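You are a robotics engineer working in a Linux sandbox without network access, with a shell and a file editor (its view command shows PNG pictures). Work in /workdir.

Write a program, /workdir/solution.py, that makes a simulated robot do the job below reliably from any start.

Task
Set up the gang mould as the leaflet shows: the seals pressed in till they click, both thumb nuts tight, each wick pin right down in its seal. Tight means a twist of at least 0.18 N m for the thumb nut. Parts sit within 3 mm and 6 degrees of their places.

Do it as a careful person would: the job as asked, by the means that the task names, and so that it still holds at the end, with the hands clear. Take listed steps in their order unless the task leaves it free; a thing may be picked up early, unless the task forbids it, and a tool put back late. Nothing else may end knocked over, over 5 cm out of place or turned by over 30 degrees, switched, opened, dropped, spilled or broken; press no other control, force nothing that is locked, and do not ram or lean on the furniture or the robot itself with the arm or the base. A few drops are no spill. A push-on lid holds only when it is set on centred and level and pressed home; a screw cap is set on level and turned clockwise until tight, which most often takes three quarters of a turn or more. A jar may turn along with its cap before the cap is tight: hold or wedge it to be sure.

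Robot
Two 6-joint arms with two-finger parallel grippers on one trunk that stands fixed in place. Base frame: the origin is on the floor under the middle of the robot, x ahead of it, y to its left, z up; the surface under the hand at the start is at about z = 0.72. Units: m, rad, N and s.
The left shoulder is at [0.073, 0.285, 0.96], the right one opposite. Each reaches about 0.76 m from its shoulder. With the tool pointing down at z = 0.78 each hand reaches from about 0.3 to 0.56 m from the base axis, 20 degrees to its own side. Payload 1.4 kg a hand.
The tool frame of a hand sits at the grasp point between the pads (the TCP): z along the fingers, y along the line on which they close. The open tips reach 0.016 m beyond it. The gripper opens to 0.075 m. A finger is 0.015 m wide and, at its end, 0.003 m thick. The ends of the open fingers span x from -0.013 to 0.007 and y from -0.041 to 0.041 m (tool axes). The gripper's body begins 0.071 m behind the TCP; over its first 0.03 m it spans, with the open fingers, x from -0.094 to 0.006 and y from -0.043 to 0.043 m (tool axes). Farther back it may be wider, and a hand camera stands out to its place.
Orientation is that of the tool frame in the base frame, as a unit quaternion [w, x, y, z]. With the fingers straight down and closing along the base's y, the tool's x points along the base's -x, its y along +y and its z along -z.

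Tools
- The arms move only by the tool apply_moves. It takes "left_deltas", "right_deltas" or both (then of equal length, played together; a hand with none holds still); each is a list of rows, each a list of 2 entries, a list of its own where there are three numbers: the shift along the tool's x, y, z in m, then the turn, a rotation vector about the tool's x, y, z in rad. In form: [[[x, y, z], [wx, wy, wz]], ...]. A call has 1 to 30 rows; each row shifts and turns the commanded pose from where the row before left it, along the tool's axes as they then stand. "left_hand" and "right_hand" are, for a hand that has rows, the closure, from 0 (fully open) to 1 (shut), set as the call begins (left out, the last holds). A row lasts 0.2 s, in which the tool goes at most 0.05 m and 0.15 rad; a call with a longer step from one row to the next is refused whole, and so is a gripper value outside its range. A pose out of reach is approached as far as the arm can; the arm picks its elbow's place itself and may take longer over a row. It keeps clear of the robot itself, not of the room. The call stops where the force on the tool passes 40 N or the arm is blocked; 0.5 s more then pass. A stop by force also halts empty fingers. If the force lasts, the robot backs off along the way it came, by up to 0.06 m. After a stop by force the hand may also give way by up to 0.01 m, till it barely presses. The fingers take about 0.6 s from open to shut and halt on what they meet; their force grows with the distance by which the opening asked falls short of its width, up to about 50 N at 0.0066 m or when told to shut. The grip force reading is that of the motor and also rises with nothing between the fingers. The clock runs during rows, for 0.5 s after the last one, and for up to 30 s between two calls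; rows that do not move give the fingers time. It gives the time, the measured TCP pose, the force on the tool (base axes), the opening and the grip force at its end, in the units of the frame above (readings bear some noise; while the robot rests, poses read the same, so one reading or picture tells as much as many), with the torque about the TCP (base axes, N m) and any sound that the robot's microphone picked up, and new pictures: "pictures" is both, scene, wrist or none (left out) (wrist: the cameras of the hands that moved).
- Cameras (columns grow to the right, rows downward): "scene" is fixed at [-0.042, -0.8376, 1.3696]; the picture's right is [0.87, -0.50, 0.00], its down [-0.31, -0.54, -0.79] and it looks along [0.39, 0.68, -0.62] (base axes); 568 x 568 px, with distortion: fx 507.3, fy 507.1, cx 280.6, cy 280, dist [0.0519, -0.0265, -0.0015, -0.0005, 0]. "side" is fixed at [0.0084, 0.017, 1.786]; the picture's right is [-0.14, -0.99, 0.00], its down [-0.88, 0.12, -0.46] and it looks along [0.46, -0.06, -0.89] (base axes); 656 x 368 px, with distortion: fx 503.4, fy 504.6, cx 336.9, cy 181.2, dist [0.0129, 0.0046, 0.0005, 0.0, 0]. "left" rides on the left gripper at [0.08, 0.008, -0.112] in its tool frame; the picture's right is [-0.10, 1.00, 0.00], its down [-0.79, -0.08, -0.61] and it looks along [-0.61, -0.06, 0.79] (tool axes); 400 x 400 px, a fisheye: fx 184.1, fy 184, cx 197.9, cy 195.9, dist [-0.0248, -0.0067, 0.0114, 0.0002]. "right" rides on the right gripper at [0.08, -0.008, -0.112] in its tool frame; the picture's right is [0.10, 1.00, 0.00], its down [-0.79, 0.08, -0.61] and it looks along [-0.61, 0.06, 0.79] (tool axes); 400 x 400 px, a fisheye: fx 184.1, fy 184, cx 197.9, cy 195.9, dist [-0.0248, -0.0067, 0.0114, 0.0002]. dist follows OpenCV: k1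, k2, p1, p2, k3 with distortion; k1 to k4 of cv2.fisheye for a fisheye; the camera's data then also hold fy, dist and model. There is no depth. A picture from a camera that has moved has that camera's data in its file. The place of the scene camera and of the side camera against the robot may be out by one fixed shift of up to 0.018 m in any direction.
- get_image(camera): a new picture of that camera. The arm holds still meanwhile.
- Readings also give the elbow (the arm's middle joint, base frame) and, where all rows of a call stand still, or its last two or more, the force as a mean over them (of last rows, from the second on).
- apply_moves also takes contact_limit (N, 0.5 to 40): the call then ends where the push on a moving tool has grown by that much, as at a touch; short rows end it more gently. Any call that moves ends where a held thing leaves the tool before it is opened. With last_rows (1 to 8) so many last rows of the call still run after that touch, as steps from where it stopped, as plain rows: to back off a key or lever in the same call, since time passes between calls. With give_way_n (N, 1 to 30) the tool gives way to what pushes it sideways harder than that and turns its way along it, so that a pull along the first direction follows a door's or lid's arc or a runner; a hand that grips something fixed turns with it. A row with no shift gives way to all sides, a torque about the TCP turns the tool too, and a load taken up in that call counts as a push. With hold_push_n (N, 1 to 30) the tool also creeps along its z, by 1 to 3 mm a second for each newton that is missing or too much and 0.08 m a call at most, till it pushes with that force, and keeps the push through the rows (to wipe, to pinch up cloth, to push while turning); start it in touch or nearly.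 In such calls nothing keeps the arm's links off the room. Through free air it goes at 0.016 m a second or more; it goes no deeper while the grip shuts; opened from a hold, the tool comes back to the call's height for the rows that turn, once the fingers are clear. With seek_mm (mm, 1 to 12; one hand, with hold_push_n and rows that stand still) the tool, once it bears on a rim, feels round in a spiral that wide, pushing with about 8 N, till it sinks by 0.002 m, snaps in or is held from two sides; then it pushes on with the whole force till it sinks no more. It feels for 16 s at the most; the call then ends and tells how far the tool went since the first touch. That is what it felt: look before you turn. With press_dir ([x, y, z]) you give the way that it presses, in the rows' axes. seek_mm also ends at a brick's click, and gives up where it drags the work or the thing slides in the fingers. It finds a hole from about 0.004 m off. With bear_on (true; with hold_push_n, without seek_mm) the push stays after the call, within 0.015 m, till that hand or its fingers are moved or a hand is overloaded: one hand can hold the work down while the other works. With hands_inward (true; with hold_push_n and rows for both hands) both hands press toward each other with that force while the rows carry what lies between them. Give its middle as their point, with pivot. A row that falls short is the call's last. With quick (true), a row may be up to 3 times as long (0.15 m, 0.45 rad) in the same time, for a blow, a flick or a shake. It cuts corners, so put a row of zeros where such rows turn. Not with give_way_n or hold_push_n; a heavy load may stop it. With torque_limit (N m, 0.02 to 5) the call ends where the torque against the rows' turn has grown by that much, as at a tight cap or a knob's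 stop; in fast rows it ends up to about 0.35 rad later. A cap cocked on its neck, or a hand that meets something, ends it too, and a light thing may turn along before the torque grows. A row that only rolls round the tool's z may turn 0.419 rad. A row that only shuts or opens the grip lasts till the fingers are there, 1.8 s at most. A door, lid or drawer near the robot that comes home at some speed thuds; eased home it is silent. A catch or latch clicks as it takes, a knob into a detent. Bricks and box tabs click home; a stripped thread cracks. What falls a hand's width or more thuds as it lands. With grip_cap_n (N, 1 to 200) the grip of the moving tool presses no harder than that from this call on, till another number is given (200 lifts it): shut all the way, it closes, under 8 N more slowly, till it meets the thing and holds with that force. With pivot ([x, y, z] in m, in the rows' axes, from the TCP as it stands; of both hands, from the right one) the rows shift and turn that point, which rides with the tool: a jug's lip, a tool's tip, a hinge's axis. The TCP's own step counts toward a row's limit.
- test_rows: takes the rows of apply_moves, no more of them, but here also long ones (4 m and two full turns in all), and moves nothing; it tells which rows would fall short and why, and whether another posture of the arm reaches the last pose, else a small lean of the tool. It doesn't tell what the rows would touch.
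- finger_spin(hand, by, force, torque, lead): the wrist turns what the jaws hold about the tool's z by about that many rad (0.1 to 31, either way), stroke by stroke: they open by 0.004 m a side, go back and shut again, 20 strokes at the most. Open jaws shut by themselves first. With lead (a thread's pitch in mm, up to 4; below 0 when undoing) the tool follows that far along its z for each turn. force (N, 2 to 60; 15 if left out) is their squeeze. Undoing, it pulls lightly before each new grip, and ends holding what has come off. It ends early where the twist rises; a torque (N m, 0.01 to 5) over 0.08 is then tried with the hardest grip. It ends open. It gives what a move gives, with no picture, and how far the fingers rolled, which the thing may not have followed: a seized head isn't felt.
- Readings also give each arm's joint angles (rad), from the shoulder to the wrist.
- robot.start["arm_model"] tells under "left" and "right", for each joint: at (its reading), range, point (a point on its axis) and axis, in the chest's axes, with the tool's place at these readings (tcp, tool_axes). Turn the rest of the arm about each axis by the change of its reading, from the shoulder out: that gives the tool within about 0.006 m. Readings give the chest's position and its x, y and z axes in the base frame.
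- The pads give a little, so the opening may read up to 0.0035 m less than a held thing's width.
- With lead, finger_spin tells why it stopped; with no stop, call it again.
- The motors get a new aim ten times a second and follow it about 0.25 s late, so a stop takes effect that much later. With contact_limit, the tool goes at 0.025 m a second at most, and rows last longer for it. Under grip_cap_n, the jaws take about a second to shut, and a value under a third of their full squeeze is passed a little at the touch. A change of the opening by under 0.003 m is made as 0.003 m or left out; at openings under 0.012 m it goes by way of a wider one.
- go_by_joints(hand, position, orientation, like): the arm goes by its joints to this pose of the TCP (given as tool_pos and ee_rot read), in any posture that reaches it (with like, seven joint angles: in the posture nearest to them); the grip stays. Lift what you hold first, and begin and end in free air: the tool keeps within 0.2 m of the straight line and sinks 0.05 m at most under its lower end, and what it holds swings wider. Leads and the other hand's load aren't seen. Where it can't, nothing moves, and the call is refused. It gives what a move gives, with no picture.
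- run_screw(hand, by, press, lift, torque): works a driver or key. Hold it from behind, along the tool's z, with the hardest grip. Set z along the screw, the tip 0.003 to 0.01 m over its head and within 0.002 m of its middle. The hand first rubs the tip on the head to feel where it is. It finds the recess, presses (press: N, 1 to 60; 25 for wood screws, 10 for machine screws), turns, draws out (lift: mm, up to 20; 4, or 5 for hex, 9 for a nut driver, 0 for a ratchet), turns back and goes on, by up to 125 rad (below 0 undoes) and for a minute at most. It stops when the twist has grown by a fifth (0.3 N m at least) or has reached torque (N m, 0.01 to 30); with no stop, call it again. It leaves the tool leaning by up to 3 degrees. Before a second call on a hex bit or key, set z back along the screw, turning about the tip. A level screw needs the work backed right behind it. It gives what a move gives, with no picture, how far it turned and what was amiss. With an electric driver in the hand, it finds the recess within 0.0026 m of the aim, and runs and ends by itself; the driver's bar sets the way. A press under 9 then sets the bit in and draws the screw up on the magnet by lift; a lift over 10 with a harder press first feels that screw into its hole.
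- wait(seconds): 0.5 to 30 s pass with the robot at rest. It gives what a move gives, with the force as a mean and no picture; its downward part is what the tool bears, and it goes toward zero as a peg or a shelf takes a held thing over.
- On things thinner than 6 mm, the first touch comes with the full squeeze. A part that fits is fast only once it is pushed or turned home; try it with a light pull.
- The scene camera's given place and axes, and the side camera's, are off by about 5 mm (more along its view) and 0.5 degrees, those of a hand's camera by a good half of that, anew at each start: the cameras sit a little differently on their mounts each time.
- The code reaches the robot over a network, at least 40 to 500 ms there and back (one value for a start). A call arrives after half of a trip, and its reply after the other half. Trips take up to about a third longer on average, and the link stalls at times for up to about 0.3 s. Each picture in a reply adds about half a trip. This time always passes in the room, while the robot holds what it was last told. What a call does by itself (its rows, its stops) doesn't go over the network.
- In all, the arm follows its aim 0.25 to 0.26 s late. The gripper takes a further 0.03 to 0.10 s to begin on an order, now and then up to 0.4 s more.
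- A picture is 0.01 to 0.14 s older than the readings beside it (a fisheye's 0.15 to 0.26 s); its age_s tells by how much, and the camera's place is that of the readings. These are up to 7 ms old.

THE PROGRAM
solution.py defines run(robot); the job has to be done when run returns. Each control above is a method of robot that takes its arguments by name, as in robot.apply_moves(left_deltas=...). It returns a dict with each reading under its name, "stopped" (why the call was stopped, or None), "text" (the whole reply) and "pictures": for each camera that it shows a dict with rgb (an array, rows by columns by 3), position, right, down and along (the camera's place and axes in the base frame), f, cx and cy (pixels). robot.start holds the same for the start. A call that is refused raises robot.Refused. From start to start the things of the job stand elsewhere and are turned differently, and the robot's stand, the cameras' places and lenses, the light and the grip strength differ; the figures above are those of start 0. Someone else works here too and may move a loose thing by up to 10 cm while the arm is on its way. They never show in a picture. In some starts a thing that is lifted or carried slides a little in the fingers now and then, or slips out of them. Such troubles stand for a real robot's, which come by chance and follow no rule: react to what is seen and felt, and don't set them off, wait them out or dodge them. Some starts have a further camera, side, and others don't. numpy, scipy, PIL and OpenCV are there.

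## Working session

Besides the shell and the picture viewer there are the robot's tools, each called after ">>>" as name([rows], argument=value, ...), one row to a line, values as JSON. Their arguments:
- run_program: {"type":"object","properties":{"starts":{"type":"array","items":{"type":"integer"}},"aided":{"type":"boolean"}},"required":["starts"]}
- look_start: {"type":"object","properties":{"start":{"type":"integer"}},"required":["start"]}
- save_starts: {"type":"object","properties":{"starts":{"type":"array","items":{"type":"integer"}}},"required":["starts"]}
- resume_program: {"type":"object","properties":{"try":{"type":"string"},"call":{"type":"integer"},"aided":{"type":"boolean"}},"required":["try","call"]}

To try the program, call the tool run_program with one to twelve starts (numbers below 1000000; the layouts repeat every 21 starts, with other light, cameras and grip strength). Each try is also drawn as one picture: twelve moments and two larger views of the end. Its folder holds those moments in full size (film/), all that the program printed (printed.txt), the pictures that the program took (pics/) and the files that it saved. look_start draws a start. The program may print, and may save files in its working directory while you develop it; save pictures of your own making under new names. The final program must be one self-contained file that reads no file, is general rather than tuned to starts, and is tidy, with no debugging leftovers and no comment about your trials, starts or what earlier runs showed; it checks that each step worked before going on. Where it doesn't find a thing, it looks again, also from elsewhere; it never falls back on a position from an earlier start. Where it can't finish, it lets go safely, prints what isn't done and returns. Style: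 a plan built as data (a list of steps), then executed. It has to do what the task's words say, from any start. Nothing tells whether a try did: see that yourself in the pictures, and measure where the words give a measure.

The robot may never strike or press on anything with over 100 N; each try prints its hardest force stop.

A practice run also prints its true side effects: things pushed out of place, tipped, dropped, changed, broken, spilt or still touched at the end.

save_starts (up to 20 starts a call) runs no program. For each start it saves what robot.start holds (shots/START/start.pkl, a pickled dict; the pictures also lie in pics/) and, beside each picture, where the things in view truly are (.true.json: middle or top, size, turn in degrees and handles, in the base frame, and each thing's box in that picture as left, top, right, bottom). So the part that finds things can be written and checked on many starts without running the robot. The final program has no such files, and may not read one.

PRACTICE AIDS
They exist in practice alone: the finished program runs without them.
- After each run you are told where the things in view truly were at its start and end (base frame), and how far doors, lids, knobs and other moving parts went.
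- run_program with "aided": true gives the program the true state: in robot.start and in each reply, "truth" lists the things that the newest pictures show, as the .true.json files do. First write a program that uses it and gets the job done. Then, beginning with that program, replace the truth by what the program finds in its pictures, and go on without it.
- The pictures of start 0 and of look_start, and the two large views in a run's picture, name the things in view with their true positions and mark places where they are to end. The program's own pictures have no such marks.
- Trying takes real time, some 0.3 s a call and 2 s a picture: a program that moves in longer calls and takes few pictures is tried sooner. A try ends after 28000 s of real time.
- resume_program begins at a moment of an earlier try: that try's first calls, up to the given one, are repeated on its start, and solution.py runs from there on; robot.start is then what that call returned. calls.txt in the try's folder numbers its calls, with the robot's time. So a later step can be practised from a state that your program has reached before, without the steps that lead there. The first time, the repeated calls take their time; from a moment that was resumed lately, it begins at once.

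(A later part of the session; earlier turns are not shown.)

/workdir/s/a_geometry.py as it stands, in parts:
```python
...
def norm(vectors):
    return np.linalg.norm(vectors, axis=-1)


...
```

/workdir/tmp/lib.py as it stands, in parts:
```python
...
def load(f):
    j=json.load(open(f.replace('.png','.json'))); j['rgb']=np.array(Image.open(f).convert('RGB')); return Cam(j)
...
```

>>> run_program(starts=[2,3,9,10], aided=true)

```text
start 2: the program ran to its end; ended at 1562 s after 867 calls; force stops 0; side effects: gm tube1 is still touched; picture: runs/018_start2/film.png
truly, at the start (base frame, m): mould tube middle [0.487, 0.451, 0.772], turned -102.0 degrees; centring cap middle [0.321, -0.049, 0.729], turned 83.0 degrees; wick pin middle [0.609, -0.216, 0.797], turned -90.0 degrees; mould tube middle [0.622, 0.249, 0.772], turned 61.0 degrees; centring cap middle [0.387, -0.374, 0.729], turned 105.0 degrees; wick pin middle [0.609, -0.262, 0.797], turned -90.0 degrees; mould tube middle [0.34, 0.42, 0.772], turned -29.0 degrees; centring cap middle [0.382, -0.197, 0.729], turned -160.0 degrees; wick pin middle [0.61, -0.307, 0.797], turned -90.0 degrees; mould tube middle [0.63, 0.389, 0.772], turned -48.0 degrees; centring cap middle [0.536, -0.41, 0.729], turned -87.0 degrees; wick pin middle [0.611, -0.354, 0.797], turned -90.0 degrees; clamp plate middle [0.39, 0.015, 0.736], turned -90.0 degrees; tip seal middle [0.32, 0.188, 0.729], turned -23.0 degrees; tip seal middle [0.328, 0.274, 0.729], turned -129.0 degrees; tip seal middle [0.524, 0.249, 0.729], turned -99.0 degrees
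truly, at the end (base frame, m): mould tube middle [0.246, 0.352, 0.941], turned -134.0 degrees; centring cap middle [0.321, -0.049, 0.729], turned 83.0 degrees; wick pin middle [0.609, -0.216, 0.797], turned -90.0 degrees; mould tube middle [0.622, 0.249, 0.772], turned 61.0 degrees; centring cap middle [0.387, -0.374, 0.729], turned 105.0 degrees; wick pin middle [0.609, -0.262, 0.797], turned -90.0 degrees; mould tube middle [0.34, 0.42, 0.772], turned -29.0 degrees; centring cap middle [0.382, -0.197, 0.729], turned -160.0 degrees; wick pin middle [0.61, -0.307, 0.797], turned -90.0 degrees; mould tube middle [0.63, 0.389, 0.772], turned -48.0 degrees; centring cap middle [0.536, -0.41, 0.729], turned -87.0 degrees; wick pin middle [0.611, -0.354, 0.797], turned -90.0 degrees; clamp plate middle [0.39, 0.015, 0.736], turned -90.0 degrees; tip seal middle [0.525, -0.066, 0.741], turned 155.0 degrees; tip seal middle [0.525, 0.096, 0.741], turned 109.0 degrees; tip seal middle [0.525, 0.042, 0.741], turned -122.0 degrees
Could not yet press seal 4 in till it clicks: the seal is not where it was.
Could not yet stand tube 1 on its seal: the tube does not go into its place.
Could not yet stand tube 1 on its seal: the tube does not go into its place.
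Could not yet stand tube 1 on its seal: the tube does not go into its place.
Could not yet stand tube 1 on its seal: the tube does not go into its place.
Stopping: could not stand tube 1 on its seal. Not done: stand tube 1 on its seal; stand tube 2 on its seal; stand tube 3 on its seal; stand tube 4 on its seal; lay the clamp plate over the tubes; screw thumb nut 1 tight; screw thumb nut 2 tight; set cap 1 on its tube; set cap 2 on its tube; set cap 3 on its tube; set cap 4 on its tube; push wick pin 1 down into its seal; push wick pin 2 down into its seal; push wick pin 3 down into its seal; push wick pin 4 down into its seal.

start 3: the program ran to its end; ended at 1295 s after 796 calls; force stops 0; side effects: gm tube3 is still touched; picture: runs/018_start3/film.png
truly, at the start (base frame, m): mould tube middle [0.255, -0.058, 0.772], turned 13.0 degrees; centring cap middle [0.264, -0.21, 0.729], turned -34.0 degrees; wick pin middle [0.559, -0.216, 0.797], turned -90.0 degrees; mould tube middle [0.671, 0.365, 0.772], turned -179.0 degrees; centring cap middle [0.341, -0.368, 0.729], turned -101.0 degrees; wick pin middle [0.559, -0.262, 0.797], turned -90.0 degrees; mould tube middle [0.323, 0.431, 0.772], turned -46.0 degrees; centring cap middle [0.386, -0.196, 0.729], turned 65.0 degrees; wick pin middle [0.56, -0.307, 0.797], turned -90.0 degrees; mould tube middle [0.503, 0.385, 0.772], turned 27.0 degrees; centring cap middle [0.415, -0.327, 0.729], turned -86.0 degrees; wick pin middle [0.561, -0.354, 0.797], turned -90.0 degrees; clamp plate middle [0.34, 0.015, 0.736], turned -90.0 degrees; tip seal middle [0.293, 0.241, 0.729], turned -114.0 degrees; tip seal middle [0.29, 0.357, 0.729], turned -66.0 degrees; tip seal middle [0.471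, 0.303, 0.729], turned -99.0 degrees
truly, at the end (base frame, m): mould tube middle [0.475, -0.067, 0.792], turned -27.0 degrees; centring cap middle [0.264, -0.21, 0.729], turned -34.0 degrees; wick pin middle [0.559, -0.216, 0.797], turned -90.0 degrees; mould tube middle [0.671, 0.365, 0.772], turned -179.0 degrees; centring cap middle [0.341, -0.368, 0.729], turned -101.0 degrees; wick pin middle [0.559, -0.262, 0.797], turned -90.0 degrees; mould tube middle [0.27, 0.352, 0.93], turned -72.0 degrees; centring cap middle [0.386, -0.196, 0.729], turned 65.0 degrees; wick pin middle [0.56, -0.307, 0.797], turned -90.0 degrees; mould tube middle [0.503, 0.385, 0.772], turned 27.0 degrees; centring cap middle [0.415, -0.327, 0.729], turned -86.0 degrees; wick pin middle [0.561, -0.354, 0.797], turned -90.0 degrees; clamp plate middle [0.34, 0.015, 0.736], turned -90.0 degrees; tip seal middle [0.475, -0.066, 0.741], turned -34.0 degrees; tip seal middle [0.475, 0.096, 0.741], turned -61.0 degrees; tip seal middle [0.475, 0.042, 0.741], turned -120.0 degrees
Could not yet stand tube 2 on its seal: the tube does not go into its place.
Could not yet stand tube 2 on its seal: the tube does not go into its place.
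Could not yet stand tube 2 on its seal: the tube does not go into its place.
Could not yet stand tube 2 on its seal: the tube does not go into its place.
Stopping: could not stand tube 2 on its seal. Not done: stand tube 2 on its seal; stand tube 3 on its seal; stand tube 4 on its seal; lay the clamp plate over the tubes; screw thumb nut 1 tight; screw thumb nut 2 tight; set cap 1 on its tube; set cap 2 on its tube; set cap 3 on its tube; set cap 4 on its tube; push wick pin 1 down into its seal; push wick pin 2 down into its seal; push wick pin 3 down into its seal; push wick pin 4 down into its seal.

start 9: the program ran to its end; ended at 2017 s after 1062 calls; force stops 0; side effects: gm plate is still touched; picture: runs/018_start9/film.png
truly, at the start (base frame, m): mould tube middle [0.404, 0.394, 0.772], turned 115.0 degrees; centring cap middle [0.636, -0.354, 0.729], turned 35.0 degrees; wick pin middle [0.559, -0.266, 0.797], turned -90.0 degrees; mould tube middle [0.335, 0.217, 0.772], turned -16.0 degrees; centring cap middle [0.486, -0.396, 0.729], turned -82.0 degrees; wick pin middle [0.559, -0.312, 0.797], turned -90.0 degrees; mould tube middle [0.5, 0.3, 0.772], turned -168.0 degrees; centring cap middle [0.263, -0.065, 0.729], turned -88.0 degrees; wick pin middle [0.56, -0.357, 0.797], turned -90.0 degrees; mould tube middle [0.689, 0.257, 0.772], turned 151.0 degrees; centring cap middle [0.402, -0.477, 0.729], turned 43.0 degrees; wick pin middle [0.561, -0.404, 0.797], turned -90.0 degrees; clamp plate middle [0.34, -0.035, 0.736], turned -90.0 degrees; tip seal middle [0.266, 0.09, 0.729], turned -69.0 degrees; tip seal middle [0.306, 0.341, 0.729], turned 119.0 degrees; tip seal middle [0.468, 0.211, 0.729], turned -86.0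 degrees
truly, at the end (base frame, m): mould tube middle [0.474, -0.062, 0.792], turned 56.0 degrees; centring cap middle [0.636, -0.354, 0.729], turned 35.0 degrees; wick pin middle [0.559, -0.266, 0.797], turned -90.0 degrees; mould tube middle [0.475, -0.116, 0.792], turned -54.0 degrees; centring cap middle [0.486, -0.396, 0.729], turned -82.0 degrees; wick pin middle [0.559, -0.312, 0.797], turned -90.0 degrees; mould tube middle [0.475, -0.008, 0.792], turned 135.0 degrees; centring cap middle [0.263, -0.065, 0.729], turned -88.0 degrees; wick pin middle [0.56, -0.357, 0.797], turned -90.0 degrees; mould tube middle [0.474, 0.046, 0.792], turned 94.0 degrees; centring cap middle [0.402, -0.477, 0.729], turned 43.0 degrees; wick pin middle [0.561, -0.404, 0.797], turned -90.0 degrees; clamp plate middle [0.286, -0.353, 0.963], turned -180.0 degrees; tip seal middle [0.475, -0.116, 0.741], turned -96.0 degrees; tip seal middle [0.475, -0.008, 0.741], turned -92.0 degrees; tip seal middle [0.475, 0.046, 0.741], turned -114.0 degrees
Could not yet lay the clamp plate over the tubes: the plate does not go into its place.
Could not yet lay the clamp plate over the tubes: the plate does not go into its place.
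Could not yet lay the clamp plate over the tubes: the plate does not go into its place.
Could not yet lay the clamp plate over the tubes: the plate does not go into its place.
Stopping: could not lay the clamp plate over the tubes. Not done: lay the clamp plate over the tubes; screw thumb nut 1 tight; screw thumb nut 2 tight; set cap 1 on its tube; set cap 2 on its tube; set cap 3 on its tube; set cap 4 on its tube; push wick pin 1 down into its seal; push wick pin 2 down into its seal; push wick pin 3 down into its seal; push wick pin 4 down into its seal.

start 10: the program ran to its end; ended at 2868 s after 1384 calls; force stops 0; side effects: none; picture: runs/018_start10/film.png
truly, at the start (base frame, m): mould tube middle [0.354, -0.032, 0.772], turned 93.0 degrees; centring cap middle [0.465, -0.401, 0.729], turned 177.0 degrees; wick pin middle [0.659, -0.316, 0.797], turned -90.0 degrees; mould tube middle [0.529, 0.338, 0.772], turned 36.0 degrees; centring cap middle [0.354, -0.102, 0.729], turned -27.0 degrees; wick pin middle [0.659, -0.362, 0.797], turned -90.0 degrees; mould tube middle [0.647, 0.321, 0.772], turned -2.0 degrees; centring cap middle [0.466, -0.313, 0.729], turned 128.0 degrees; wick pin middle [0.66, -0.407, 0.797], turned -90.0 degrees; mould tube middle [0.637, 0.155, 0.772], turned -143.0 degrees; centring cap middle [0.446, -0.518, 0.729], turned -41.0 degrees; wick pin middle [0.661, -0.454, 0.797], turned -90.0 degrees; clamp plate middle [0.44, -0.085, 0.736], turned -90.0 degrees; tip seal middle [0.406, 0.118, 0.729], turned -67.0 degrees; tip seal middle [0.386, 0.276, 0.729], turned -130.0 degrees; tip seal middle [0.507, 0.154, 0.729], turned -84.0 degrees
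truly, at the end (base frame, m): mould tube middle [0.575, -0.166, 0.792], turned 62.0 degrees; centring cap middle [0.576, -0.112, 0.846], turned -116.0 degrees; wick pin middle [0.575, -0.005, 0.808], turned -16.0 degrees; mould tube middle [0.575, -0.112, 0.792], turned -44.0 degrees; centring cap middle [0.576, -0.166, 0.846], turned 2.0 degrees; wick pin middle [0.575, -0.058, 0.808], turned -41.0 degrees; mould tube middle [0.575, -0.058, 0.792], turned -46.0 degrees; centring cap middle [0.575, -0.058, 0.846], turned -177.0 degrees; wick pin middle [0.576, -0.112, 0.808], turned -58.0 degrees; mould tube middle [0.575, -0.004, 0.792], turned -176.0 degrees; centring cap middle [0.575, -0.005, 0.846], turned 19.0 degrees; wick pin middle [0.576, -0.166, 0.808], turned -66.0 degrees; clamp plate middle [0.575, -0.084, 0.82], turned -90.0 degrees; tip seal middle [0.575, -0.166, 0.741], turned 116.0 degrees; tip seal middle [0.575, -0.004, 0.741], turned -95.0 degrees; tip seal middle [0.575, -0.112, 0.741], turned -89.0 degrees
Could not yet screw thumb nut 1 tight: the nut does not go tight.
Could not yet screw thumb nut 1 tight: the nut does not go tight.
```

```bash
cd /workdir && for s in 2 3 9 10; do echo "=== $s"; grep 'TROUBLE\|seen\|real' runs/018_start$s/notes.txt | cut -c1-150; done
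```

```text
=== 2
  seen seal 71 0.65 [-0.4, 0.6, 0.8, 38.1, 25.7, -0.0]
  seen seal 62 0.63 [1.2, -1.0, -0.1, -0.6, 30.5, 0.0]
  seen seal 62 0.77 [1.5, -1.0, -0.7, 26.8, 68.5, 0.0]
TROUBLE 124 press seal 4 in till it clicks the seal is not where it was
  seen seal 66 0.76 [-0.2, 0.1, -0.9, 9.3, -11.8, -0.0]
TROUBLE 349 stand tube 1 on its seal the tube does not go into its place
TROUBLE 508 stand tube 1 on its seal the tube does not go into its place
TROUBLE 687 stand tube 1 on its seal the tube does not go into its place
TROUBLE 866 stand tube 1 on its seal the tube does not go into its place
real 2172 sim 1561.7 calls 867 cpu 47
=== 3
  seen seal 71 0.65 [0.5, -0.7, 0.9, -36.7, 20.9, 0.0]
  seen seal 62 0.71 [0.4, -0.4, 0.6, 14.9, 14.1, 0.0]
  seen seal 62 0.74 [0.9, -0.6, 0.1, 0.7, 0.9, 0.0]
  seen seal 66 0.76 [0.1, -0.1, 0.5, -1.1, 8.3, 0.0]
  seen tube 130 0.82 [0.9, -0.2, -1.3, 11.8, 5.0, 0.0]
TROUBLE 331 stand tube 2 on its seal the tube does not go into its place
TROUBLE 474 stand tube 2 on its seal the tube does not go into its place
TROUBLE 621 stand tube 2 on its seal the tube does not go into its place
TROUBLE 795 stand tube 2 on its seal the tube does not go into its place
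real 2043 sim 1294.6 calls 796 cpu 41
=== 9
  seen seal 65 0.72 [0.3, 0.3, -0.1, -7.1, 1.5, 0.0]
  seen seal 62 0.69 [0.7, -0.7, 0.4, -1.3, 3.9, 0.0]
  seen seal 62 0.74 [0.7, -0.7, 0.2, 10.3, 16.5, 0.0]
  seen seal 65 0.82 [-0.1, -0.5, 0.6, 15.3, -0.8, 0.0]
  seen tube 138 0.92 [-0.4, 0.3, -1.0, 0.7, 15.0, 0.0]
  seen tube 136 0.88 [-0.3, -0.7, -0.0, -4.7, -2.0, 0.0]
  seen tube 130 0.9 [0.1, 0.4, 0.5, -6.4, -1.4, 0.0]
  seen tube 137 0.93 [-0.2, -0.4, -0.8, -0.6, 3.4, -0.0]
TROUBLE 596 lay the clamp plate over the tubes the plate does not go into its place
TROUBLE 746 lay the clamp plate over the tubes the plate does not go into its place
TROUBLE 899 lay the clamp plate over the tubes the plate does not go into its place
TROUBLE 1061 lay the clamp plate over the tubes the plate does not go into its place
real 2848 sim 2016.5 calls 1062 cpu 48
=== 10
  seen seal 70 0.6 [0.5, -0.0, -0.0, 1.6, -13.8, 0.0]
  seen seal 61 0.62 [2.1, -0.1, 0.6, 3.2, 8.2, -0.0]
  seen seal 61 0.59 [0.2, 0.6, 1.1, -77.3, -60.0, -0.0]
  seen seal 61 0.51 [-0.8, 1.5, 0.7, -10.4, -77.9, -0.0]
  seen tube 134 0.92 [1.0, 0.3, -0.9, 1.7, 8.3, -0.0]
  seen tube 139 0.92 [-0.7, -0.7, -0.0, 0.8, 6.8, 0.0]
  seen tube 143 0.92 [0.4, -0.1, -0.7, -5.5, 1.3, -0.0]
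  seen tube 139 0.94 [-0.2, 0.1, -1.0, 4.7, 5.8, -0.0]
  seen plate 117 0.96 [0.1, -0.7, 0.6, 7.4, 3.1, -0.0]
TROUBLE 848 screw thumb nut 1 tight the nut does not go tight
TROUBLE 919 screw thumb nut 1 tight the nut does not go tight
  seen nut 67 0.51 [0.4, -0.5, 0.1, 10.5, -13.0, 0.0]
  seen nut 67 0.6 [-1.0, -0.6, 0.4, -0.4, 4.7, -0.0]
  seen cap 72 0.57 [0.7, 0.5, 0.4, 21.9, -11.8, 0.0]
  seen cap 71 0.68 [0.8, 0.6, -0.5, 8.0, -2.1, 0.0]
  seen cap 74 0.65 [0.4, -0.7, -0.3, 1.2, 6.1, 0.0]
  seen cap 66 0.42 [2.9, -0.4, 2.3, 59.9, 23.4, 0.0]
  seen pin 20 0.9 [0.4, -0.2, -1.3, -5.5, 10.9, 0.0]
  seen pin 24 0.75 [0.1, 0.1, -1.3, -1.5, 5.1, 0.0]
  seen pin 26 0.85 [0.2, 0.2, -2.0, -8.6, 17.7, 0.0]
  seen pin 23 0.74 [0.2, -0.1, -1.1, 4.1, 11.0, 0.0]
real 4174 sim 2868.2 calls 1384 cpu 85
```

```bash
cd /workdir && awk '/press_seal/{n++} n>=4' runs/018_start2/notes.txt | grep -v settle | head -70 | cut -c1-200
```

```text
== ck 186 t 343.5 press_seal
move tube left [1.23, 35.0, 40.0, -41.96] [501.4, 455.2, 720.0] True
   look 189 None
   locate tube 156 0.77 [-0.4, 2.9, -0.3]
   look 191 None
   locate tube 158 0.78 [-0.3, 0.0, -0.1]
   gripped 36.8 57.5
   look 196 None
   hold 123 [0.87] [0.0, 0.1, -0.2, -3.6, 2.7, 2.5] 36.8
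   look 198 (102, 0.97, [0.2, -0.3, 0.7])
   hold 123 [0.82] [0.1, -0.0, -0.2, 0.4, 4.7, -0.3] 36.8
   steer [3.7, -1.9, 14.7] [-11.8, 1.0]
   look 203 (105, 0.94, [-0.1, -0.4, 0.9])
   hold 123 [0.85] [-0.1, 0.1, 0.1, 0.4, 0.2, -0.3] 36.8
   steer [-0.3, -1.7, 1.9] [2.9, 2.2]
   look 208 (100, 0.93, [-0.0, -0.4, 0.6])
   hold 123 [0.88] [0.1, -0.0, -0.2, 0.0, 1.3, -0.0] 36.8
   steer [-1.1, 1.6, -2.9] [2.9, -1.6]
   at [2.5, -3.0, -0.2] [-9.7, 5.6] [-3.6, 1.9, -0.6] 36.8
   at [1.9, -2.9, -0.8] [-9.8, 7.0] [-0.7, 1.5, 2.3] 36.8
   look 216 (104, 0.97, [0.1, -0.1, 0.6])
   hold 123 [0.9] [-0.1, -0.1, 0.1, 0.3, 1.0, -0.2] 36.8
   steer [1.2, -1.4, -0.2] [0.5, 0.5]
   look 221 (92, 0.93, [-0.1, -0.3, 0.6])
   hold 123 [0.9] [0.1, 0.0, 0.0, 0.8, -0.5, -0.6] 36.8
   steer [1.0, -0.6, 2.2] [-3.8, 4.2]
   look 225 (90, 0.98, [-0.3, -0.3, 0.8])
   hold 123 [0.9] [0.1, -0.1, -0.2, -1.2, 0.5, 0.8] 36.8
   steer [-0.4, -0.3, 1.6] [-1.6, -2.8]
   at [3.0, -3.6, 0.3] [-11.6, 7.5] [0.9, -0.7, 1.7] 36.8
   at [3.5, -2.6, 0.5] [-12.4, 10.5] [8.2, -6.1, 3.1] 36.8
   look 229 (101, 0.98, [-0.0, -0.1, 0.5])
   hold 123 [0.92] [-0.1, 0.0, 0.1, 1.6, 1.3, -1.2] 36.8
   steer [-0.0, -1.4, 0.4] [-3.0, -0.4]
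   look 234 (91, 0.95, [-0.0, 0.1, 0.4])
   hold 123 [0.93] [-0.0, -0.1, 0.1, -0.9, 2.6, 0.7] 36.8
   steer [-0.7, -0.4, -1.2] [-3.1, -1.2]
   at [3.7, -3.0, 0.1] [-9.9, 3.6] [0.6, 0.0, 1.5] 36.8
   at [3.2, -3.1, -0.9] [-9.9, 3.6] [-3.6, 2.7, 1.4] 36.8
   look 238 (88, 0.97, [-0.2, 0.2, 0.5])
   hold 123 [0.93] [0.0, 0.0, -0.0, 1.8, 4.0, -1.3] 36.8
   steer [2.7, -2.0, -0.5] [0.6, -0.6]
   look 243 (94, 0.97, [-0.8, -0.5, 0.6])
   hold 123 [0.91] [0.0, -0.0, -0.1, -0.6, 0.6, 0.4] 36.8
   steer [-1.1, -0.1, -3.2] [1.3, -1.5]
   look 248 (89, 0.97, [-0.4, -0.6, 0.5])
   hold 122 [0.94] [0.0, -0.0, -0.0, -0.5, -0.5, 0.4] 36.8
   steer [0.2, -1.4, 2.7] [-2.8, -2.6]
   at [1.5, -3.3, 0.1] [-13.2, 5.1] [-2.3, 1.1, -0.3] 36.8
   at [1.6, -2.7, -0.4] [-11.5, 4.4] [1.4, -1.1, 2.8] 36.8
   look 255 (90, 0.97, [-0.3, 0.2, 0.2])
   hold 124 [0.88] [-0.1, 0.1, 0.2, 1.0, 4.3, -0.7] 36.8
   steer [-1.2, -1.4, -1.3] [2.9, -5.7]
   look 260 (101, 0.96, [-0.2, -0.8, 0.4])
   hold 124 [0.93] [0.0, -0.1, -0.0, -0.2, -0.3, 0.1] 36.8
   steer [-0.4, -1.5, -0.1] [1.8, 1.2]
   look 265 (90, 0.98, [-0.4, -0.2, 0.3])
   hold 124 [0.89] [0.0, -0.0, -0.0, -0.9, -1.3, 0.7] 36.8
   steer [1.4, 0.3, 1.6] [-5.0, 0.2]
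   at [2.2, -3.0, -0.3] [-9.4, 7.5] [-1.7, 0.8, 1.9] 36.8
   at [1.5, -2.9, -1.2] [-9.3, 6.0] [-8.1, 7.4, 1.8] 36.8
   look 273 (90, 0.98, [-0.3, -0.2, 0.2])
   hold 124 [0.86] [0.1, 0.0, -0.1, -0.8, 1.0, 0.6] 36.8
   steer [-0.2, 1.0, -2.1] [-2.0, -6.5]
   look 278 (98, 0.98, [-0.5, -1.1, 0.0])
   hold 124 [0.89] [-0.0, 0.1, 0.0, 1.1, -0.7, -0.8] 36.8
   steer [0.7, -0.6, 3.4] [0.3, -0.2]
   look 283 (94, 0.96, [-0.4, -0.6, 0.6])
   hold 124 [0.93] [-0.1, -0.0, 0.1, 0.3, 0.8, -0.2] 36.8
   steer [0.4, -0.4, -0.0] [-0.1, 1.3]
```

```bash
cd /workdir && cat > tmp/tr.py <<'EOF'
import pickle,sys,numpy as np
run=sys.argv[1]; name=sys.argv[2]; a,b=int(sys.argv[3]),int(sys.argv[4])
L=pickle.load(open(run+'/log.pkl','rb'))
for i in range(a,b):
    n,kw,r=L[i]
    side='left' if 'left_deltas' in kw else 'right'
    T=r.get('truth') or []
    p=np.array(r[side+'_tool_pos'])
    c=[t for t in T if name in t['name']]
    s=''
    if c:
        t=min(c,key=lambda t:np.linalg.norm(np.array(t['centre'])-p)); s=str({k:t[k] for k in t if k in('centre','tilt','foot_top_z')})
    print(i,round(r['clock'],1),len(kw.get(side+'_deltas',[])),kw.get('pictures',''),p.tolist(),r[side+'_wrist_force'],s)
EOF
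python tmp/tr.py runs/018_start2 tube 196 232; python - <<'EOF'
import pickle
L=pickle.load(open('/workdir/runs/018_start2/log.pkl','rb'))
print([t for t in L[216][2]['truth'] if 'seal' in t['name']])
EOF
```

```text
196 362.6 1 wrist [0.4836, 0.4485, 0.824] [-0.1, -0.1, -2.0] {'centre': [0.486, 0.451, 0.78], 'tilt': 0, 'foot_top_z': [0.728, 0.832]}
197 367.4 17  [0.5257, -0.0669, 0.8696] [7.5, -6.5, 0.1] {'centre': [0.529, -0.068, 0.822], 'tilt': 1, 'foot_top_z': [0.77, 0.874]}
198 368.4 1 wrist [0.5255, -0.067, 0.8688] [-0.5, -0.8, -0.7] {'centre': [0.529, -0.068, 0.822], 'tilt': 1, 'foot_top_z': [0.77, 0.874]}
199 369.4 1  [0.525, -0.0676, 0.8599] [7.7, -6.2, -0.8] {'centre': [0.528, -0.068, 0.813], 'tilt': 1, 'foot_top_z': [0.76, 0.865]}
200 371.6 7  [0.5236, -0.0663, 0.8555] [0.5, -0.8, -0.5] {'centre': [0.526, -0.068, 0.809], 'tilt': 0, 'foot_top_z': [0.757, 0.861]}
201 373.7 7  [0.5237, -0.0659, 0.8549] [-2.9, 1.3, 0.0] {'centre': [0.525, -0.068, 0.808], 'tilt': 0, 'foot_top_z': [0.756, 0.86]}
202 375.8 7  [0.523, -0.0669, 0.8559] [1.9, -2.0, -1.8] {'centre': [0.525, -0.068, 0.809], 'tilt': 0, 'foot_top_z': [0.757, 0.861]}
203 376.7 1 wrist [0.523, -0.0669, 0.8557] [0.7, -0.6, -0.5] {'centre': [0.525, -0.068, 0.809], 'tilt': 0, 'foot_top_z': [0.757, 0.861]}
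204 377.8 1  [0.523, -0.0676, 0.8556] [-8.8, 7.2, -1.4] {'centre': [0.526, -0.068, 0.809], 'tilt': 0, 'foot_top_z': [0.757, 0.861]}
205 379.9 7  [0.524, -0.0684, 0.8578] [-1.1, 0.8, -1.2] {'centre': [0.526, -0.07, 0.811], 'tilt': 1, 'foot_top_z': [0.759, 0.863]}
206 382.0 7  [0.5236, -0.0661, 0.8531] [1.2, -1.5, -1.1] {'centre': [0.526, -0.067, 0.806], 'tilt': 0, 'foot_top_z': [0.754, 0.858]}
207 384.1 7  [0.523, -0.0634, 0.8511] [6.0, -4.7, -0.7] {'centre': [0.524, -0.065, 0.804], 'tilt': 0, 'foot_top_z': [0.752, 0.856]}
208 385.0 1 wrist [0.5222, -0.0642, 0.8509] [-0.6, -0.3, -0.4] {'centre': [0.524, -0.065, 0.804], 'tilt': 0, 'foot_top_z': [0.752, 0.856]}
209 386.2 1  [0.5249, -0.0673, 0.8577] [4.1, -3.4, -0.9] {'centre': [0.528, -0.068, 0.81], 'tilt': 1, 'foot_top_z': [0.758, 0.863]}
210 388.3 7  [0.5239, -0.0669, 0.8534] [2.6, -2.2, -1.1] {'centre': [0.525, -0.069, 0.806], 'tilt': 0, 'foot_top_z': [0.754, 0.858]}
211 390.4 7  [0.5238, -0.0672, 0.8575] [-1.4, 0.0, -0.7] {'centre': [0.526, -0.069, 0.81], 'tilt': 0, 'foot_top_z': [0.758, 0.863]}
212 392.6 7  [0.5227, -0.0652, 0.851] [0.3, -1.0, -0.7] {'centre': [0.525, -0.067, 0.804], 'tilt': 0, 'foot_top_z': [0.752, 0.856]}
213 393.7 2  [0.5249, -0.0681, 0.8486] [-3.6, 1.9, -0.6] {'centre': [0.528, -0.069, 0.802], 'tilt': 1, 'foot_top_z': [0.75, 0.855]}
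214 397.2 14  [0.5243, -0.0679, 0.848] [-0.7, 1.5, 2.3] {'centre': [0.528, -0.069, 0.802], 'tilt': 1, 'foot_top_z': [0.75, 0.855]}
215 399.0 5  [0.5241, -0.0677, 0.8546] [10.1, -7.2, -1.0] {'centre': [0.527, -0.068, 0.807], 'tilt': 0, 'foot_top_z': [0.755, 0.859]}
216 399.9 1 wrist [0.5241, -0.0672, 0.8537] [0.9, -0.1, 0.1] {'centre': [0.527, -0.068, 0.807], 'tilt': 0, 'foot_top_z': [0.755, 0.859]}
217 401.0 1  [0.5241, -0.0672, 0.8537] [1.2, -1.7, -1.4] {'centre': [0.527, -0.068, 0.807], 'tilt': 0, 'foot_top_z': [0.755, 0.859]}
218 403.1 7  [0.5225, -0.0676, 0.8511] [1.7, -1.2, -1.4] {'centre': [0.525, -0.069, 0.804], 'tilt': 0, 'foot_top_z': [0.752, 0.856]}
219 405.2 7  [0.5225, -0.0671, 0.8581] [-3.0, 1.6, -1.9] {'centre': [0.525, -0.069, 0.812], 'tilt': 1, 'foot_top_z': [0.759, 0.864]}
220 407.3 7  [0.5236, -0.0657, 0.8556] [-6.2, 4.8, -1.1] {'centre': [0.526, -0.067, 0.809], 'tilt': 0, 'foot_top_z': [0.757, 0.861]}
221 408.2 1 wrist [0.5236, -0.0659, 0.856] [-1.4, 1.4, -0.7] {'centre': [0.526, -0.067, 0.809], 'tilt': 0, 'foot_top_z': [0.757, 0.861]}
222 409.3 1  [0.5249, -0.0677, 0.8585] [-2.9, 2.7, -1.0] {'centre': [0.528, -0.069, 0.812], 'tilt': 1, 'foot_top_z': [0.76, 0.864]}
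223 411.4 7  [0.524, -0.0677, 0.8559] [1.1, 0.5, -0.2] {'centre': [0.527, -0.069, 0.809], 'tilt': 1, 'foot_top_z': [0.757, 0.861]}
224 413.5 7  [0.5229, -0.0661, 0.8547] [-6.2, 4.2, -1.6] {'centre': [0.525, -0.068, 0.808], 'tilt': 0, 'foot_top_z': [0.756, 0.86]}
225 414.5 1 wrist [0.5228, -0.0664, 0.855] [-2.0, 0.9, -1.2] {'centre': [0.525, -0.068, 0.808], 'tilt': 0, 'foot_top_z': [0.756, 0.86]}
226 416.4 5  [0.5255, -0.0688, 0.8487] [0.9, -0.7, 1.7] {'centre': [0.528, -0.07, 0.802], 'tilt': 1, 'foot_top_z': [0.75, 0.855]}
227 420.3 14  [0.5259, -0.0675, 0.8489] [8.2, -6.1, 3.1] {'centre': [0.528, -0.07, 0.802], 'tilt': 1, 'foot_top_z': [0.75, 0.855]}
228 422.2 5  [0.5248, -0.0661, 0.8532] [-8.8, 6.8, -2.2] {'centre': [0.526, -0.068, 0.807], 'tilt': 0, 'foot_top_z': [0.754, 0.859]}
229 423.1 1 wrist [0.5239, -0.0675, 0.8541] [-1.5, -0.1, -0.6] {'centre': [0.526, -0.068, 0.807], 'tilt': 0, 'foot_top_z': [0.755, 0.859]}
230 424.3 1  [0.5243, -0.0686, 0.8559] [-9.7, 8.7, -2.2] {'centre': [0.528, -0.069, 0.81], 'tilt': 0, 'foot_top_z': [0.757, 0.862]}
231 426.4 7  [0.525, -0.0682, 0.8562] [0.2, 0.1, -0.9] {'centre': [0.527, -0.069, 0.809], 'tilt': 0, 'foot_top_z': [0.757, 0.861]}
[{'name': 'tip seal', 'centre': [0.525, -0.066, 0.741], 'size': [0.038, 0.038, 0.018], 'yaw': 155.0, 'tilt': 0, 'foot_top_z': [0.732, 0.75]}, {'name': 'tip seal', 'centre': [0.525, 0.096, 0.741], 'size': [0.038, 0.038, 0.018], 'yaw': 109.0, 'tilt': 0, 'foot_top_z': [0.732, 0.75]}, {'name': 'tip seal', 'centre': [0.525, 0.042, 0.741], 'size': [0.038, 0.038, 0.018], 'yaw': -122.0, 'tilt': 0, 'foot_top_z': [0.732, 0.75]}]
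```

View /workdir/runs/018_start2/film.png

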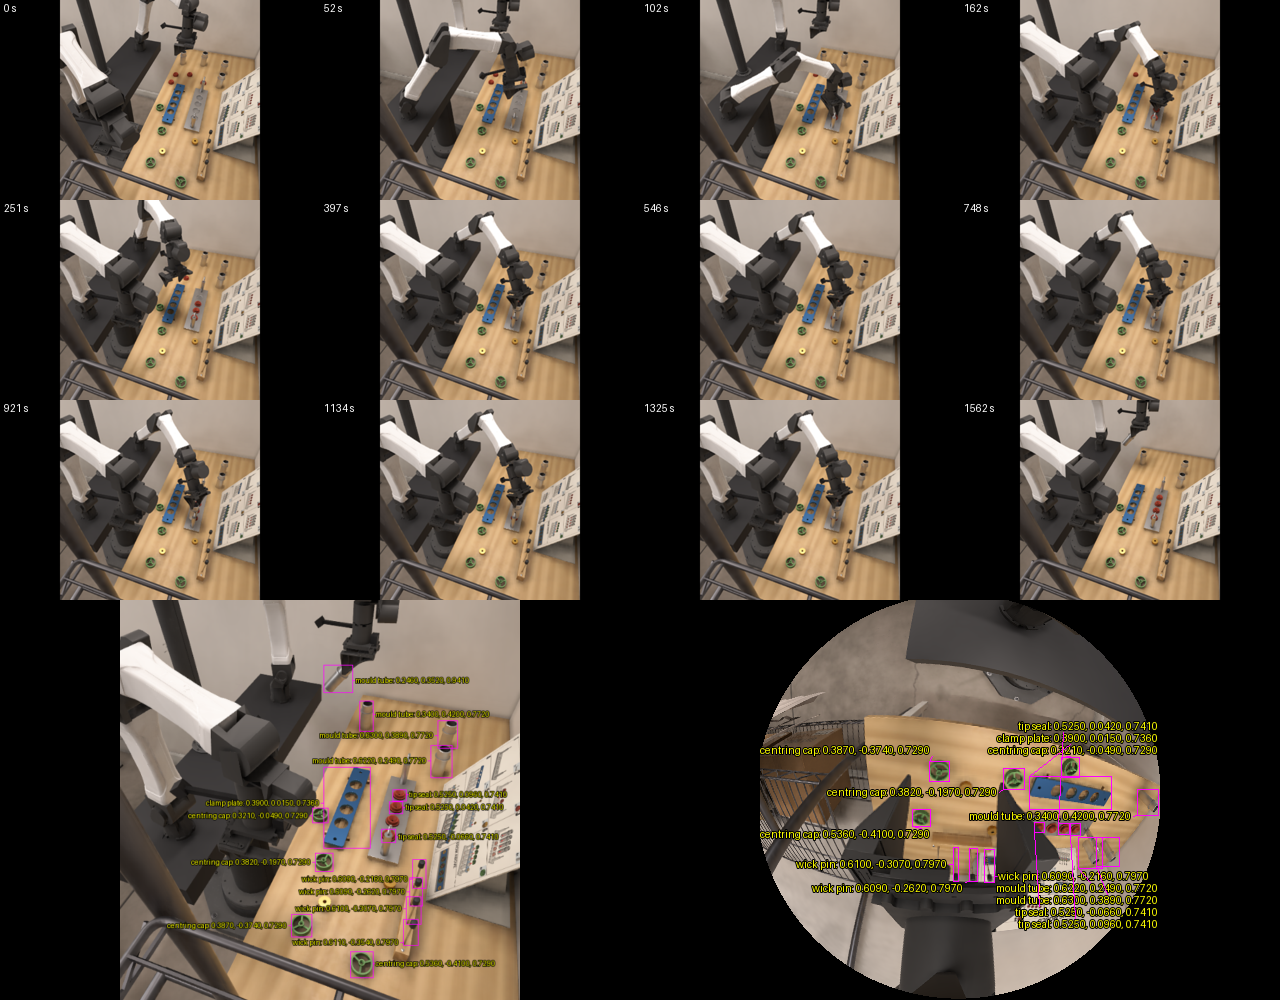

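```bash
cd /workdir; awk '/stand_tube/{n++} n>=4' runs/018_start9/notes.txt | grep -v 'settle\|look' | head -50 | cut -c1-200
```

```text
== ck 448 t 855.7 stand_tube
move plate right [0.49, 10.0, 0.0, 1.97] [340.0, -42.0, 732.0] True
   locate plate 184 0.99 [-0.1, -0.0, -0.4]
   locate plate 140 0.98 [-0.8, -1.0, 0.7]
   gripped 55.7 54.4
   hold 118 [0.97] [0.3, -0.1, -0.3, -0.0, 2.3, 0.8] 55.7
   hold 118 [0.97] [0.1, -0.0, 0.2, 0.3, 2.5, -0.2] 55.7
   steer [-1.7, -1.7, 12.4] [-6.1, 4.1]
   hold 118 [0.97] [-0.0, -0.0, -0.0, 0.2, 0.7, 0.0] 55.7
   steer [0.6, -0.1, 0.2] [-0.7, 4.9]
   at [1.2, 2.7, -1.8] [-13.4, -5.3] [-6.4, -4.3, -0.7] 55.7
   at [1.8, 1.0, -1.6] [-10.3, -5.1] [2.2, 1.9, 1.8] 55.7
   hold 118 [0.97] [0.0, 0.0, 0.0, 0.4, 0.1, -0.3] 55.7
   steer [-2.3, -1.2, -2.3] [7.4, 5.2]
   hold 118 [0.96] [-0.0, 0.0, -0.0, 0.4, 0.2, -0.1] 55.7
   steer [-1.1, -0.5, -3.8] [2.7, 3.8]
   hold 118 [0.97] [-0.0, 0.0, 0.0, -0.0, 0.1, -0.0] 55.7
   steer [0.3, -0.3, 0.2] [-1.2, 2.5]
   at [0.9, 0.6, -1.6] [-7.0, -3.2] [3.9, 2.3, 0.7] 55.7
   at [2.1, -0.6, -2.1] [-16.7, -4.9] [-6.2, -3.6, 2.1] 55.7
   hold 118 [0.97] [0.0, -0.0, -0.0, 0.8, 0.4, -0.2] 55.7
   steer [-2.0, -1.5, -2.6] [4.9, 4.4]
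   hold 118 [0.97] [-0.0, -0.0, 0.0, -0.9, 0.2, 0.1] 55.7
   steer [0.5, -1.5, -2.7] [5.1, 1.8]
   hold 118 [0.97] [-0.0, 0.0, -0.0, 0.5, 0.3, -0.2] 55.7
   steer [0.0, -1.5, -1.9] [-1.0, -0.8]
   at [0.4, 0.7, -1.5] [-9.3, -6.7] [1.7, 1.4, -0.4] 55.7
   at [-0.0, 0.7, -1.7] [-7.7, -5.2] [-1.2, -0.8, -0.4] 55.7
   hold 118 [0.97] [0.0, -0.0, -0.0, -0.1, 2.3, -0.1] 55.7
   steer [1.0, -0.2, -1.1] [5.0, 4.4]
   hold 118 [0.97] [0.0, 0.0, 0.0, 0.9, 0.2, -0.1] 55.7
   steer [0.1, -1.5, 0.6] [-2.6, 0.2]
   hold 118 [0.97] [0.0, -0.0, 0.0, 0.5, 0.2, -0.1] 55.7
   steer [-0.9, -1.1, -0.4] [1.1, 1.9]
   at [-2.0, -0.9, -1.3] [-3.4, -2.5] [4.4, 3.4, 2.3] 55.7
   at [-0.3, 0.8, -1.8] [-10.4, -4.0] [3.9, 1.6, 0.2] 55.7
   hold 118 [0.97] [0.0, -0.0, -0.0, -0.0, -0.3, -0.1] 55.7
   steer [-3.4, -1.8, 0.3] [3.6, 4.4]
   hold 118 [0.97] [-0.0, -0.0, 0.0, 0.7, 0.6, -0.2] 55.7
   steer [-2.0, -1.0, -2.3] [4.3, 6.5]
   hold 118 [0.97] [0.0, 0.0, 0.0, -0.8, 0.4, 0.1] 55.7
   steer [-0.3, 0.0, -1.5] [2.6, -1.6]
   at [-1.0, 1.4, -1.5] [-2.8, -4.4] [3.0, 2.5, 1.0] 55.7
   at [-1.9, 1.1, -1.9] [-5.9, -4.5] [-1.5, 0.0, 0.6] 55.7
   hold 118 [0.97] [0.0, 0.0, -0.0, -0.1, 0.0, -0.0] 55.7
   steer [-3.3, 1.7, 1.0] [7.0, 2.8]
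   hold 118 [0.97] [-0.0, -0.0, -0.0, 0.0, 0.1, 0.1] 55.7
   steer [-0.5, 0.1, -0.1] [0.9, 2.7]
   at [-0.6, -0.8, -1.5] [-8.4, -4.4] [2.8, 2.5, 0.2] 55.7
   at [-0.6, -2.2, -2.1] [-8.4, -4.6] [-9.8, -5.4, -1.3] 55.7
```

```bash
cd /workdir && awk '/lay_plate/{n++} n>=1' runs/018_start10/notes.txt | grep -v 'settle\|look\|hold' | head -150 | cut -c1-120 | awk '{ if ($1=="twist") printf "%s/%s/%s/%s/%s  ", $2,$3,$4,$5,$6; else print }'
```

```text
== ck 740 t 1408.3 lay_plate
move nut right [0.55, 20.0, 0.0, 10.04] [549.4, -402.8, 720.0] True
   locate nut 67 0.97 [-0.6, -1.4, 0.5]
   locate nut 71 0.89 [-0.8, -1.2, 0.7]
   gripped 28.8 20.9
   steer [-2.5, 0.6, 8.0] [18.8, -3.0]
   steer [0.4, 0.9, 3.0] [0.8, -1.8]
   steer [0.8, -0.6, 0.7] [-2.1, 1.2]
   at [0.3, 0.9, -4.3] [0.2, -1.5] [3.3, 0.3, -1.3] 28.8
   at [-0.9, 0.2, -13.9] [13.9, 2.4] [-1.9, -0.6, -1.6] 28.8
   at [-0.6, 0.6, 7.6] [16.0, 4.3] [2.4, 0.7, -0.3] 28.6
   at [-0.2, -1.1, 7.0] [7.7, 5.3] [-2.8, -0.4, 2.3] 28.6
stroke right 1.22 9 25.0
0/9/0.07/-10.1/41.6  15/9/0.07/-10.9/28.6  15/9/0.11/-10.4/28.6  15/9/0.07/-14.5/28.6  15/9/0.08/-18.3/28.4  15/9/0.1/-9.7/28.6  15/9/0.09/-19.7/28.4  15/9/0.08/-13.2/28.6  15/9/0.1/-21.5/28.6  15/9/0.08/-13.9/28.6  15/9/0.11/-15.7/28.6  15/9/0.09/-21.7/28.6  15/9/0.05/-18.7/28.6  15/9/0.09/-20.3/28.4  15/9/0.11/-11.8/28.6  15/9/0.07/-22.0/28.6  15/9/0.09/-26.5/28.4  15/9/0.05/-19.6/28.6  15/9/0.12/-20.8/28.6  15/9/0.29/-32.5/29.2  20/6/0.16/-27.1/28.6  15/9/0.23/-39.5/29.2  20/6/0.09/-22.9/28.6  15/9/0.31/-35.1/29.2  20/6/0.12/-23.2/28.6  15/9/0.24/-38.4/29.0  20/6/0.17/-16.7/28.6  25/6/0.07/-23.1/28.4  15/9/0.15/-39.6/29.0  15/9/0.27/-36.2/29.0  20/6/0.09/-18.5/28.6  15/9/0.24/-36.0/29.0  20/6/0.09/-17.9/28.6  15/9/0.16/-36.1/28.8  TROUBLE 848 screw thumb nut 1 tight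 the nut does not go tight
  found cap [438.0, -508.0] [439.9, -512.8] 453 0.74
  found cap [458.0, -306.0] [460.0, -307.5] 727 0.78
  found cap [458.0, -394.0] [459.2, -395.8] 650 0.76
  found cap [346.0, -98.0] [347.1, -97.4] 876 0.79
  found cap [808.0, -52.0] [812.4, -51.2] 807 0.2
  found nut [542.0, -308.0] [544.2, -310.0] 687 0.88
  found nut [442.0, -520.0] [441.6, -513.6] 195 0.51
  found nut [464.0, -402.0] [461.6, -397.1] 289 0.43
stroke right 1.22 9 25.0
0/9/0.03/-23.5/41.8  15/9/0.28/-40.6/28.8  20/6/0.15/-28.6/29.0  25/6/0.04/-24.9/28.8  15/9/0.25/-37.8/29.0  20/6/0.14/-26.0/29.0  25/6/-0.09/-17.6/28.6  15/9/0.22/-43.6/29.0  20/6/0.21/-37.0/29.2  25/6/0.16/-28.5/29.0  30/6/0.2/-32.9/28.8  35/6/0.16/-33.0/28.8  40/6/0.19/-32.8/28.6  45/6/0.2/-34.6/28.6  TROUBLE 919 screw thumb nut 1 tight the nut does not go tight
  found cap [438.0, -508.0] [440.3, -513.2] 458 0.69
  found cap [460.0, -306.0] [460.1, -307.7] 718 0.8
  found cap [458.0, -394.0] [459.5, -396.1] 654 0.73
  found cap [346.0, -96.0] [347.1, -97.6] 881 0.82
  found cap [808.0, -52.0] [812.2, -50.4] 805 0.2
  found nut [542.0, -308.0] [544.4, -310.0] 683 0.89
  found nut [440.0, -520.0] [437.3, -520.5] 213 0.39
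  found nut [464.0, -402.0] [461.7, -396.9] 290 0.42
stroke right 1.22 9 25.0
0/9/0.05/-20.9/40.7  15/9/0.28/-37.6/28.6  20/6/0.19/-28.5/29.2  25/6/0.2/-43.3/29.0  30/6/0.2/-36.4/29.0  35/6/0.27/-53.0/29.0    seen nut 67 0.51 [0.4, -0.5, 0.1, 10.5, -13.0, 0.0]
== ck 976 t 2009.3 fasten_nut
move nut right [1.86, 40.0, 10.0, 40.04] [544.4, -310.0, 720.0] True
   locate nut 75 0.89 [-0.3, -0.1, -0.3]
   locate nut 65 0.77 [0.0, -1.0, 0.5]
   gripped 28.6 23.6
   steer [2.6, -4.6, 7.2] [-6.0, 19.4]
   steer [-2.7, 0.6, -3.0] [4.1, 6.0]
   steer [0.1, -2.8, -2.5] [1.2, 2.6]
   at [0.5, -2.3, -14.1] [-6.8, 7.8] [2.3, 1.2, -0.6] 28.4
   at [0.5, -2.3, -22.8] [-0.1, 13.2] [-3.7, -1.4, -2.1] 28.6
   at [0.6, -2.2, 6.5] [-4.5, 7.4] [2.9, 3.2, 2.5] 28.6
   at [-0.3, -1.1, 5.4] [-4.7, 6.1] [-10.6, -5.4, 0.3] 28.6
stroke left 1.65 7 35.0
0/7/0.09/5.6/41.0  15/7/0.12/2.6/29.2  15/7/0.14/0.7/29.0  15/7/0.08/11.4/28.6  15/7/0.08/8.5/28.6  15/7/0.08/11.2/29.0  15/7/0.11/3.8/29.2  15/7/0.11/1.4/29.3  15/7/0.09/3.6/28.4  15/7/0.11/3.5/28.6  15/7/0.12/6.8/29.0  15/7/0.1/8.8/29.2  15/7/0.11/5.3/29.3  15/7/0.12/2.7/29.3  15/7/0.11/8.9/28.8  15/7/0.09/1.7/28.4  15/7/0.12/0.8/29.2  15/7/0.12/3.8/29.3  15/7/0.09/1.3/29.5  15/7/0.13/-0.5/28.6  15/7/0.13/7.2/28.6  15/7/0.11/2.2/29.0  15/7/0.11/3.7/29.3  15/7/0.15/6.2/28.6  15/7/0.08/8.4/28.4  15/7/0.09/7.6/29.3  15/7/0.29/-6.6/29.0  20/6/0.11/0.5/28.6     ! 1076 stopped in row 8 (left hand): the held thing left the tool; the commanded pose is now the measured one
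15/7/nan/-297.3/14.8  20/6/0.23/-22.1/29.3  25/6/0.28/-22.9/29.2  30/6/0.34/-32.5/29.2    seen nut 67 0.6 [-1.0, -0.6, 0.4, -0.4, 4.7, -0.0]
== ck 1085 t 2295.7 fasten_nut
move cap right [1.4, 35.0, -30.0, 30.04] [440.3, -513.2, 720.0] True
   locate cap 74 0.95 [-2.7, -3.7, 0.4]
   locate cap 74 0.91 [-0.1, 0.6, 0.1]
   gripped 44.3 15.9
   steer [3.1, -3.1, 10.6] [-28.8, -6.4]
   steer [-0.5, 0.6, -0.0] [-2.1, 0.1]
   at [1.1, -1.3, -7.0] [-6.6, 5.0] [-3.0, -0.6, 0.0] 44.3
   at [0.9, -1.1, -7.9] [-3.2, 0.5] [-3.9, -1.8, 2.0] 44.3
  seen cap 72 0.57 [0.7, 0.5, 0.4, 21.9, -11.8, 0.0]
== ck 1110 t 2347.3 set_cap
move cap right [1.13, 30.0, 0.0, 40.04] [460.1, -307.7, 720.0] True
   locate cap 74 0.88 [1.0, -0.3, -0.5]
   locate cap 68 0.9 [-0.4, 0.9, 0.5]
   gripped 44.3 16.0
```

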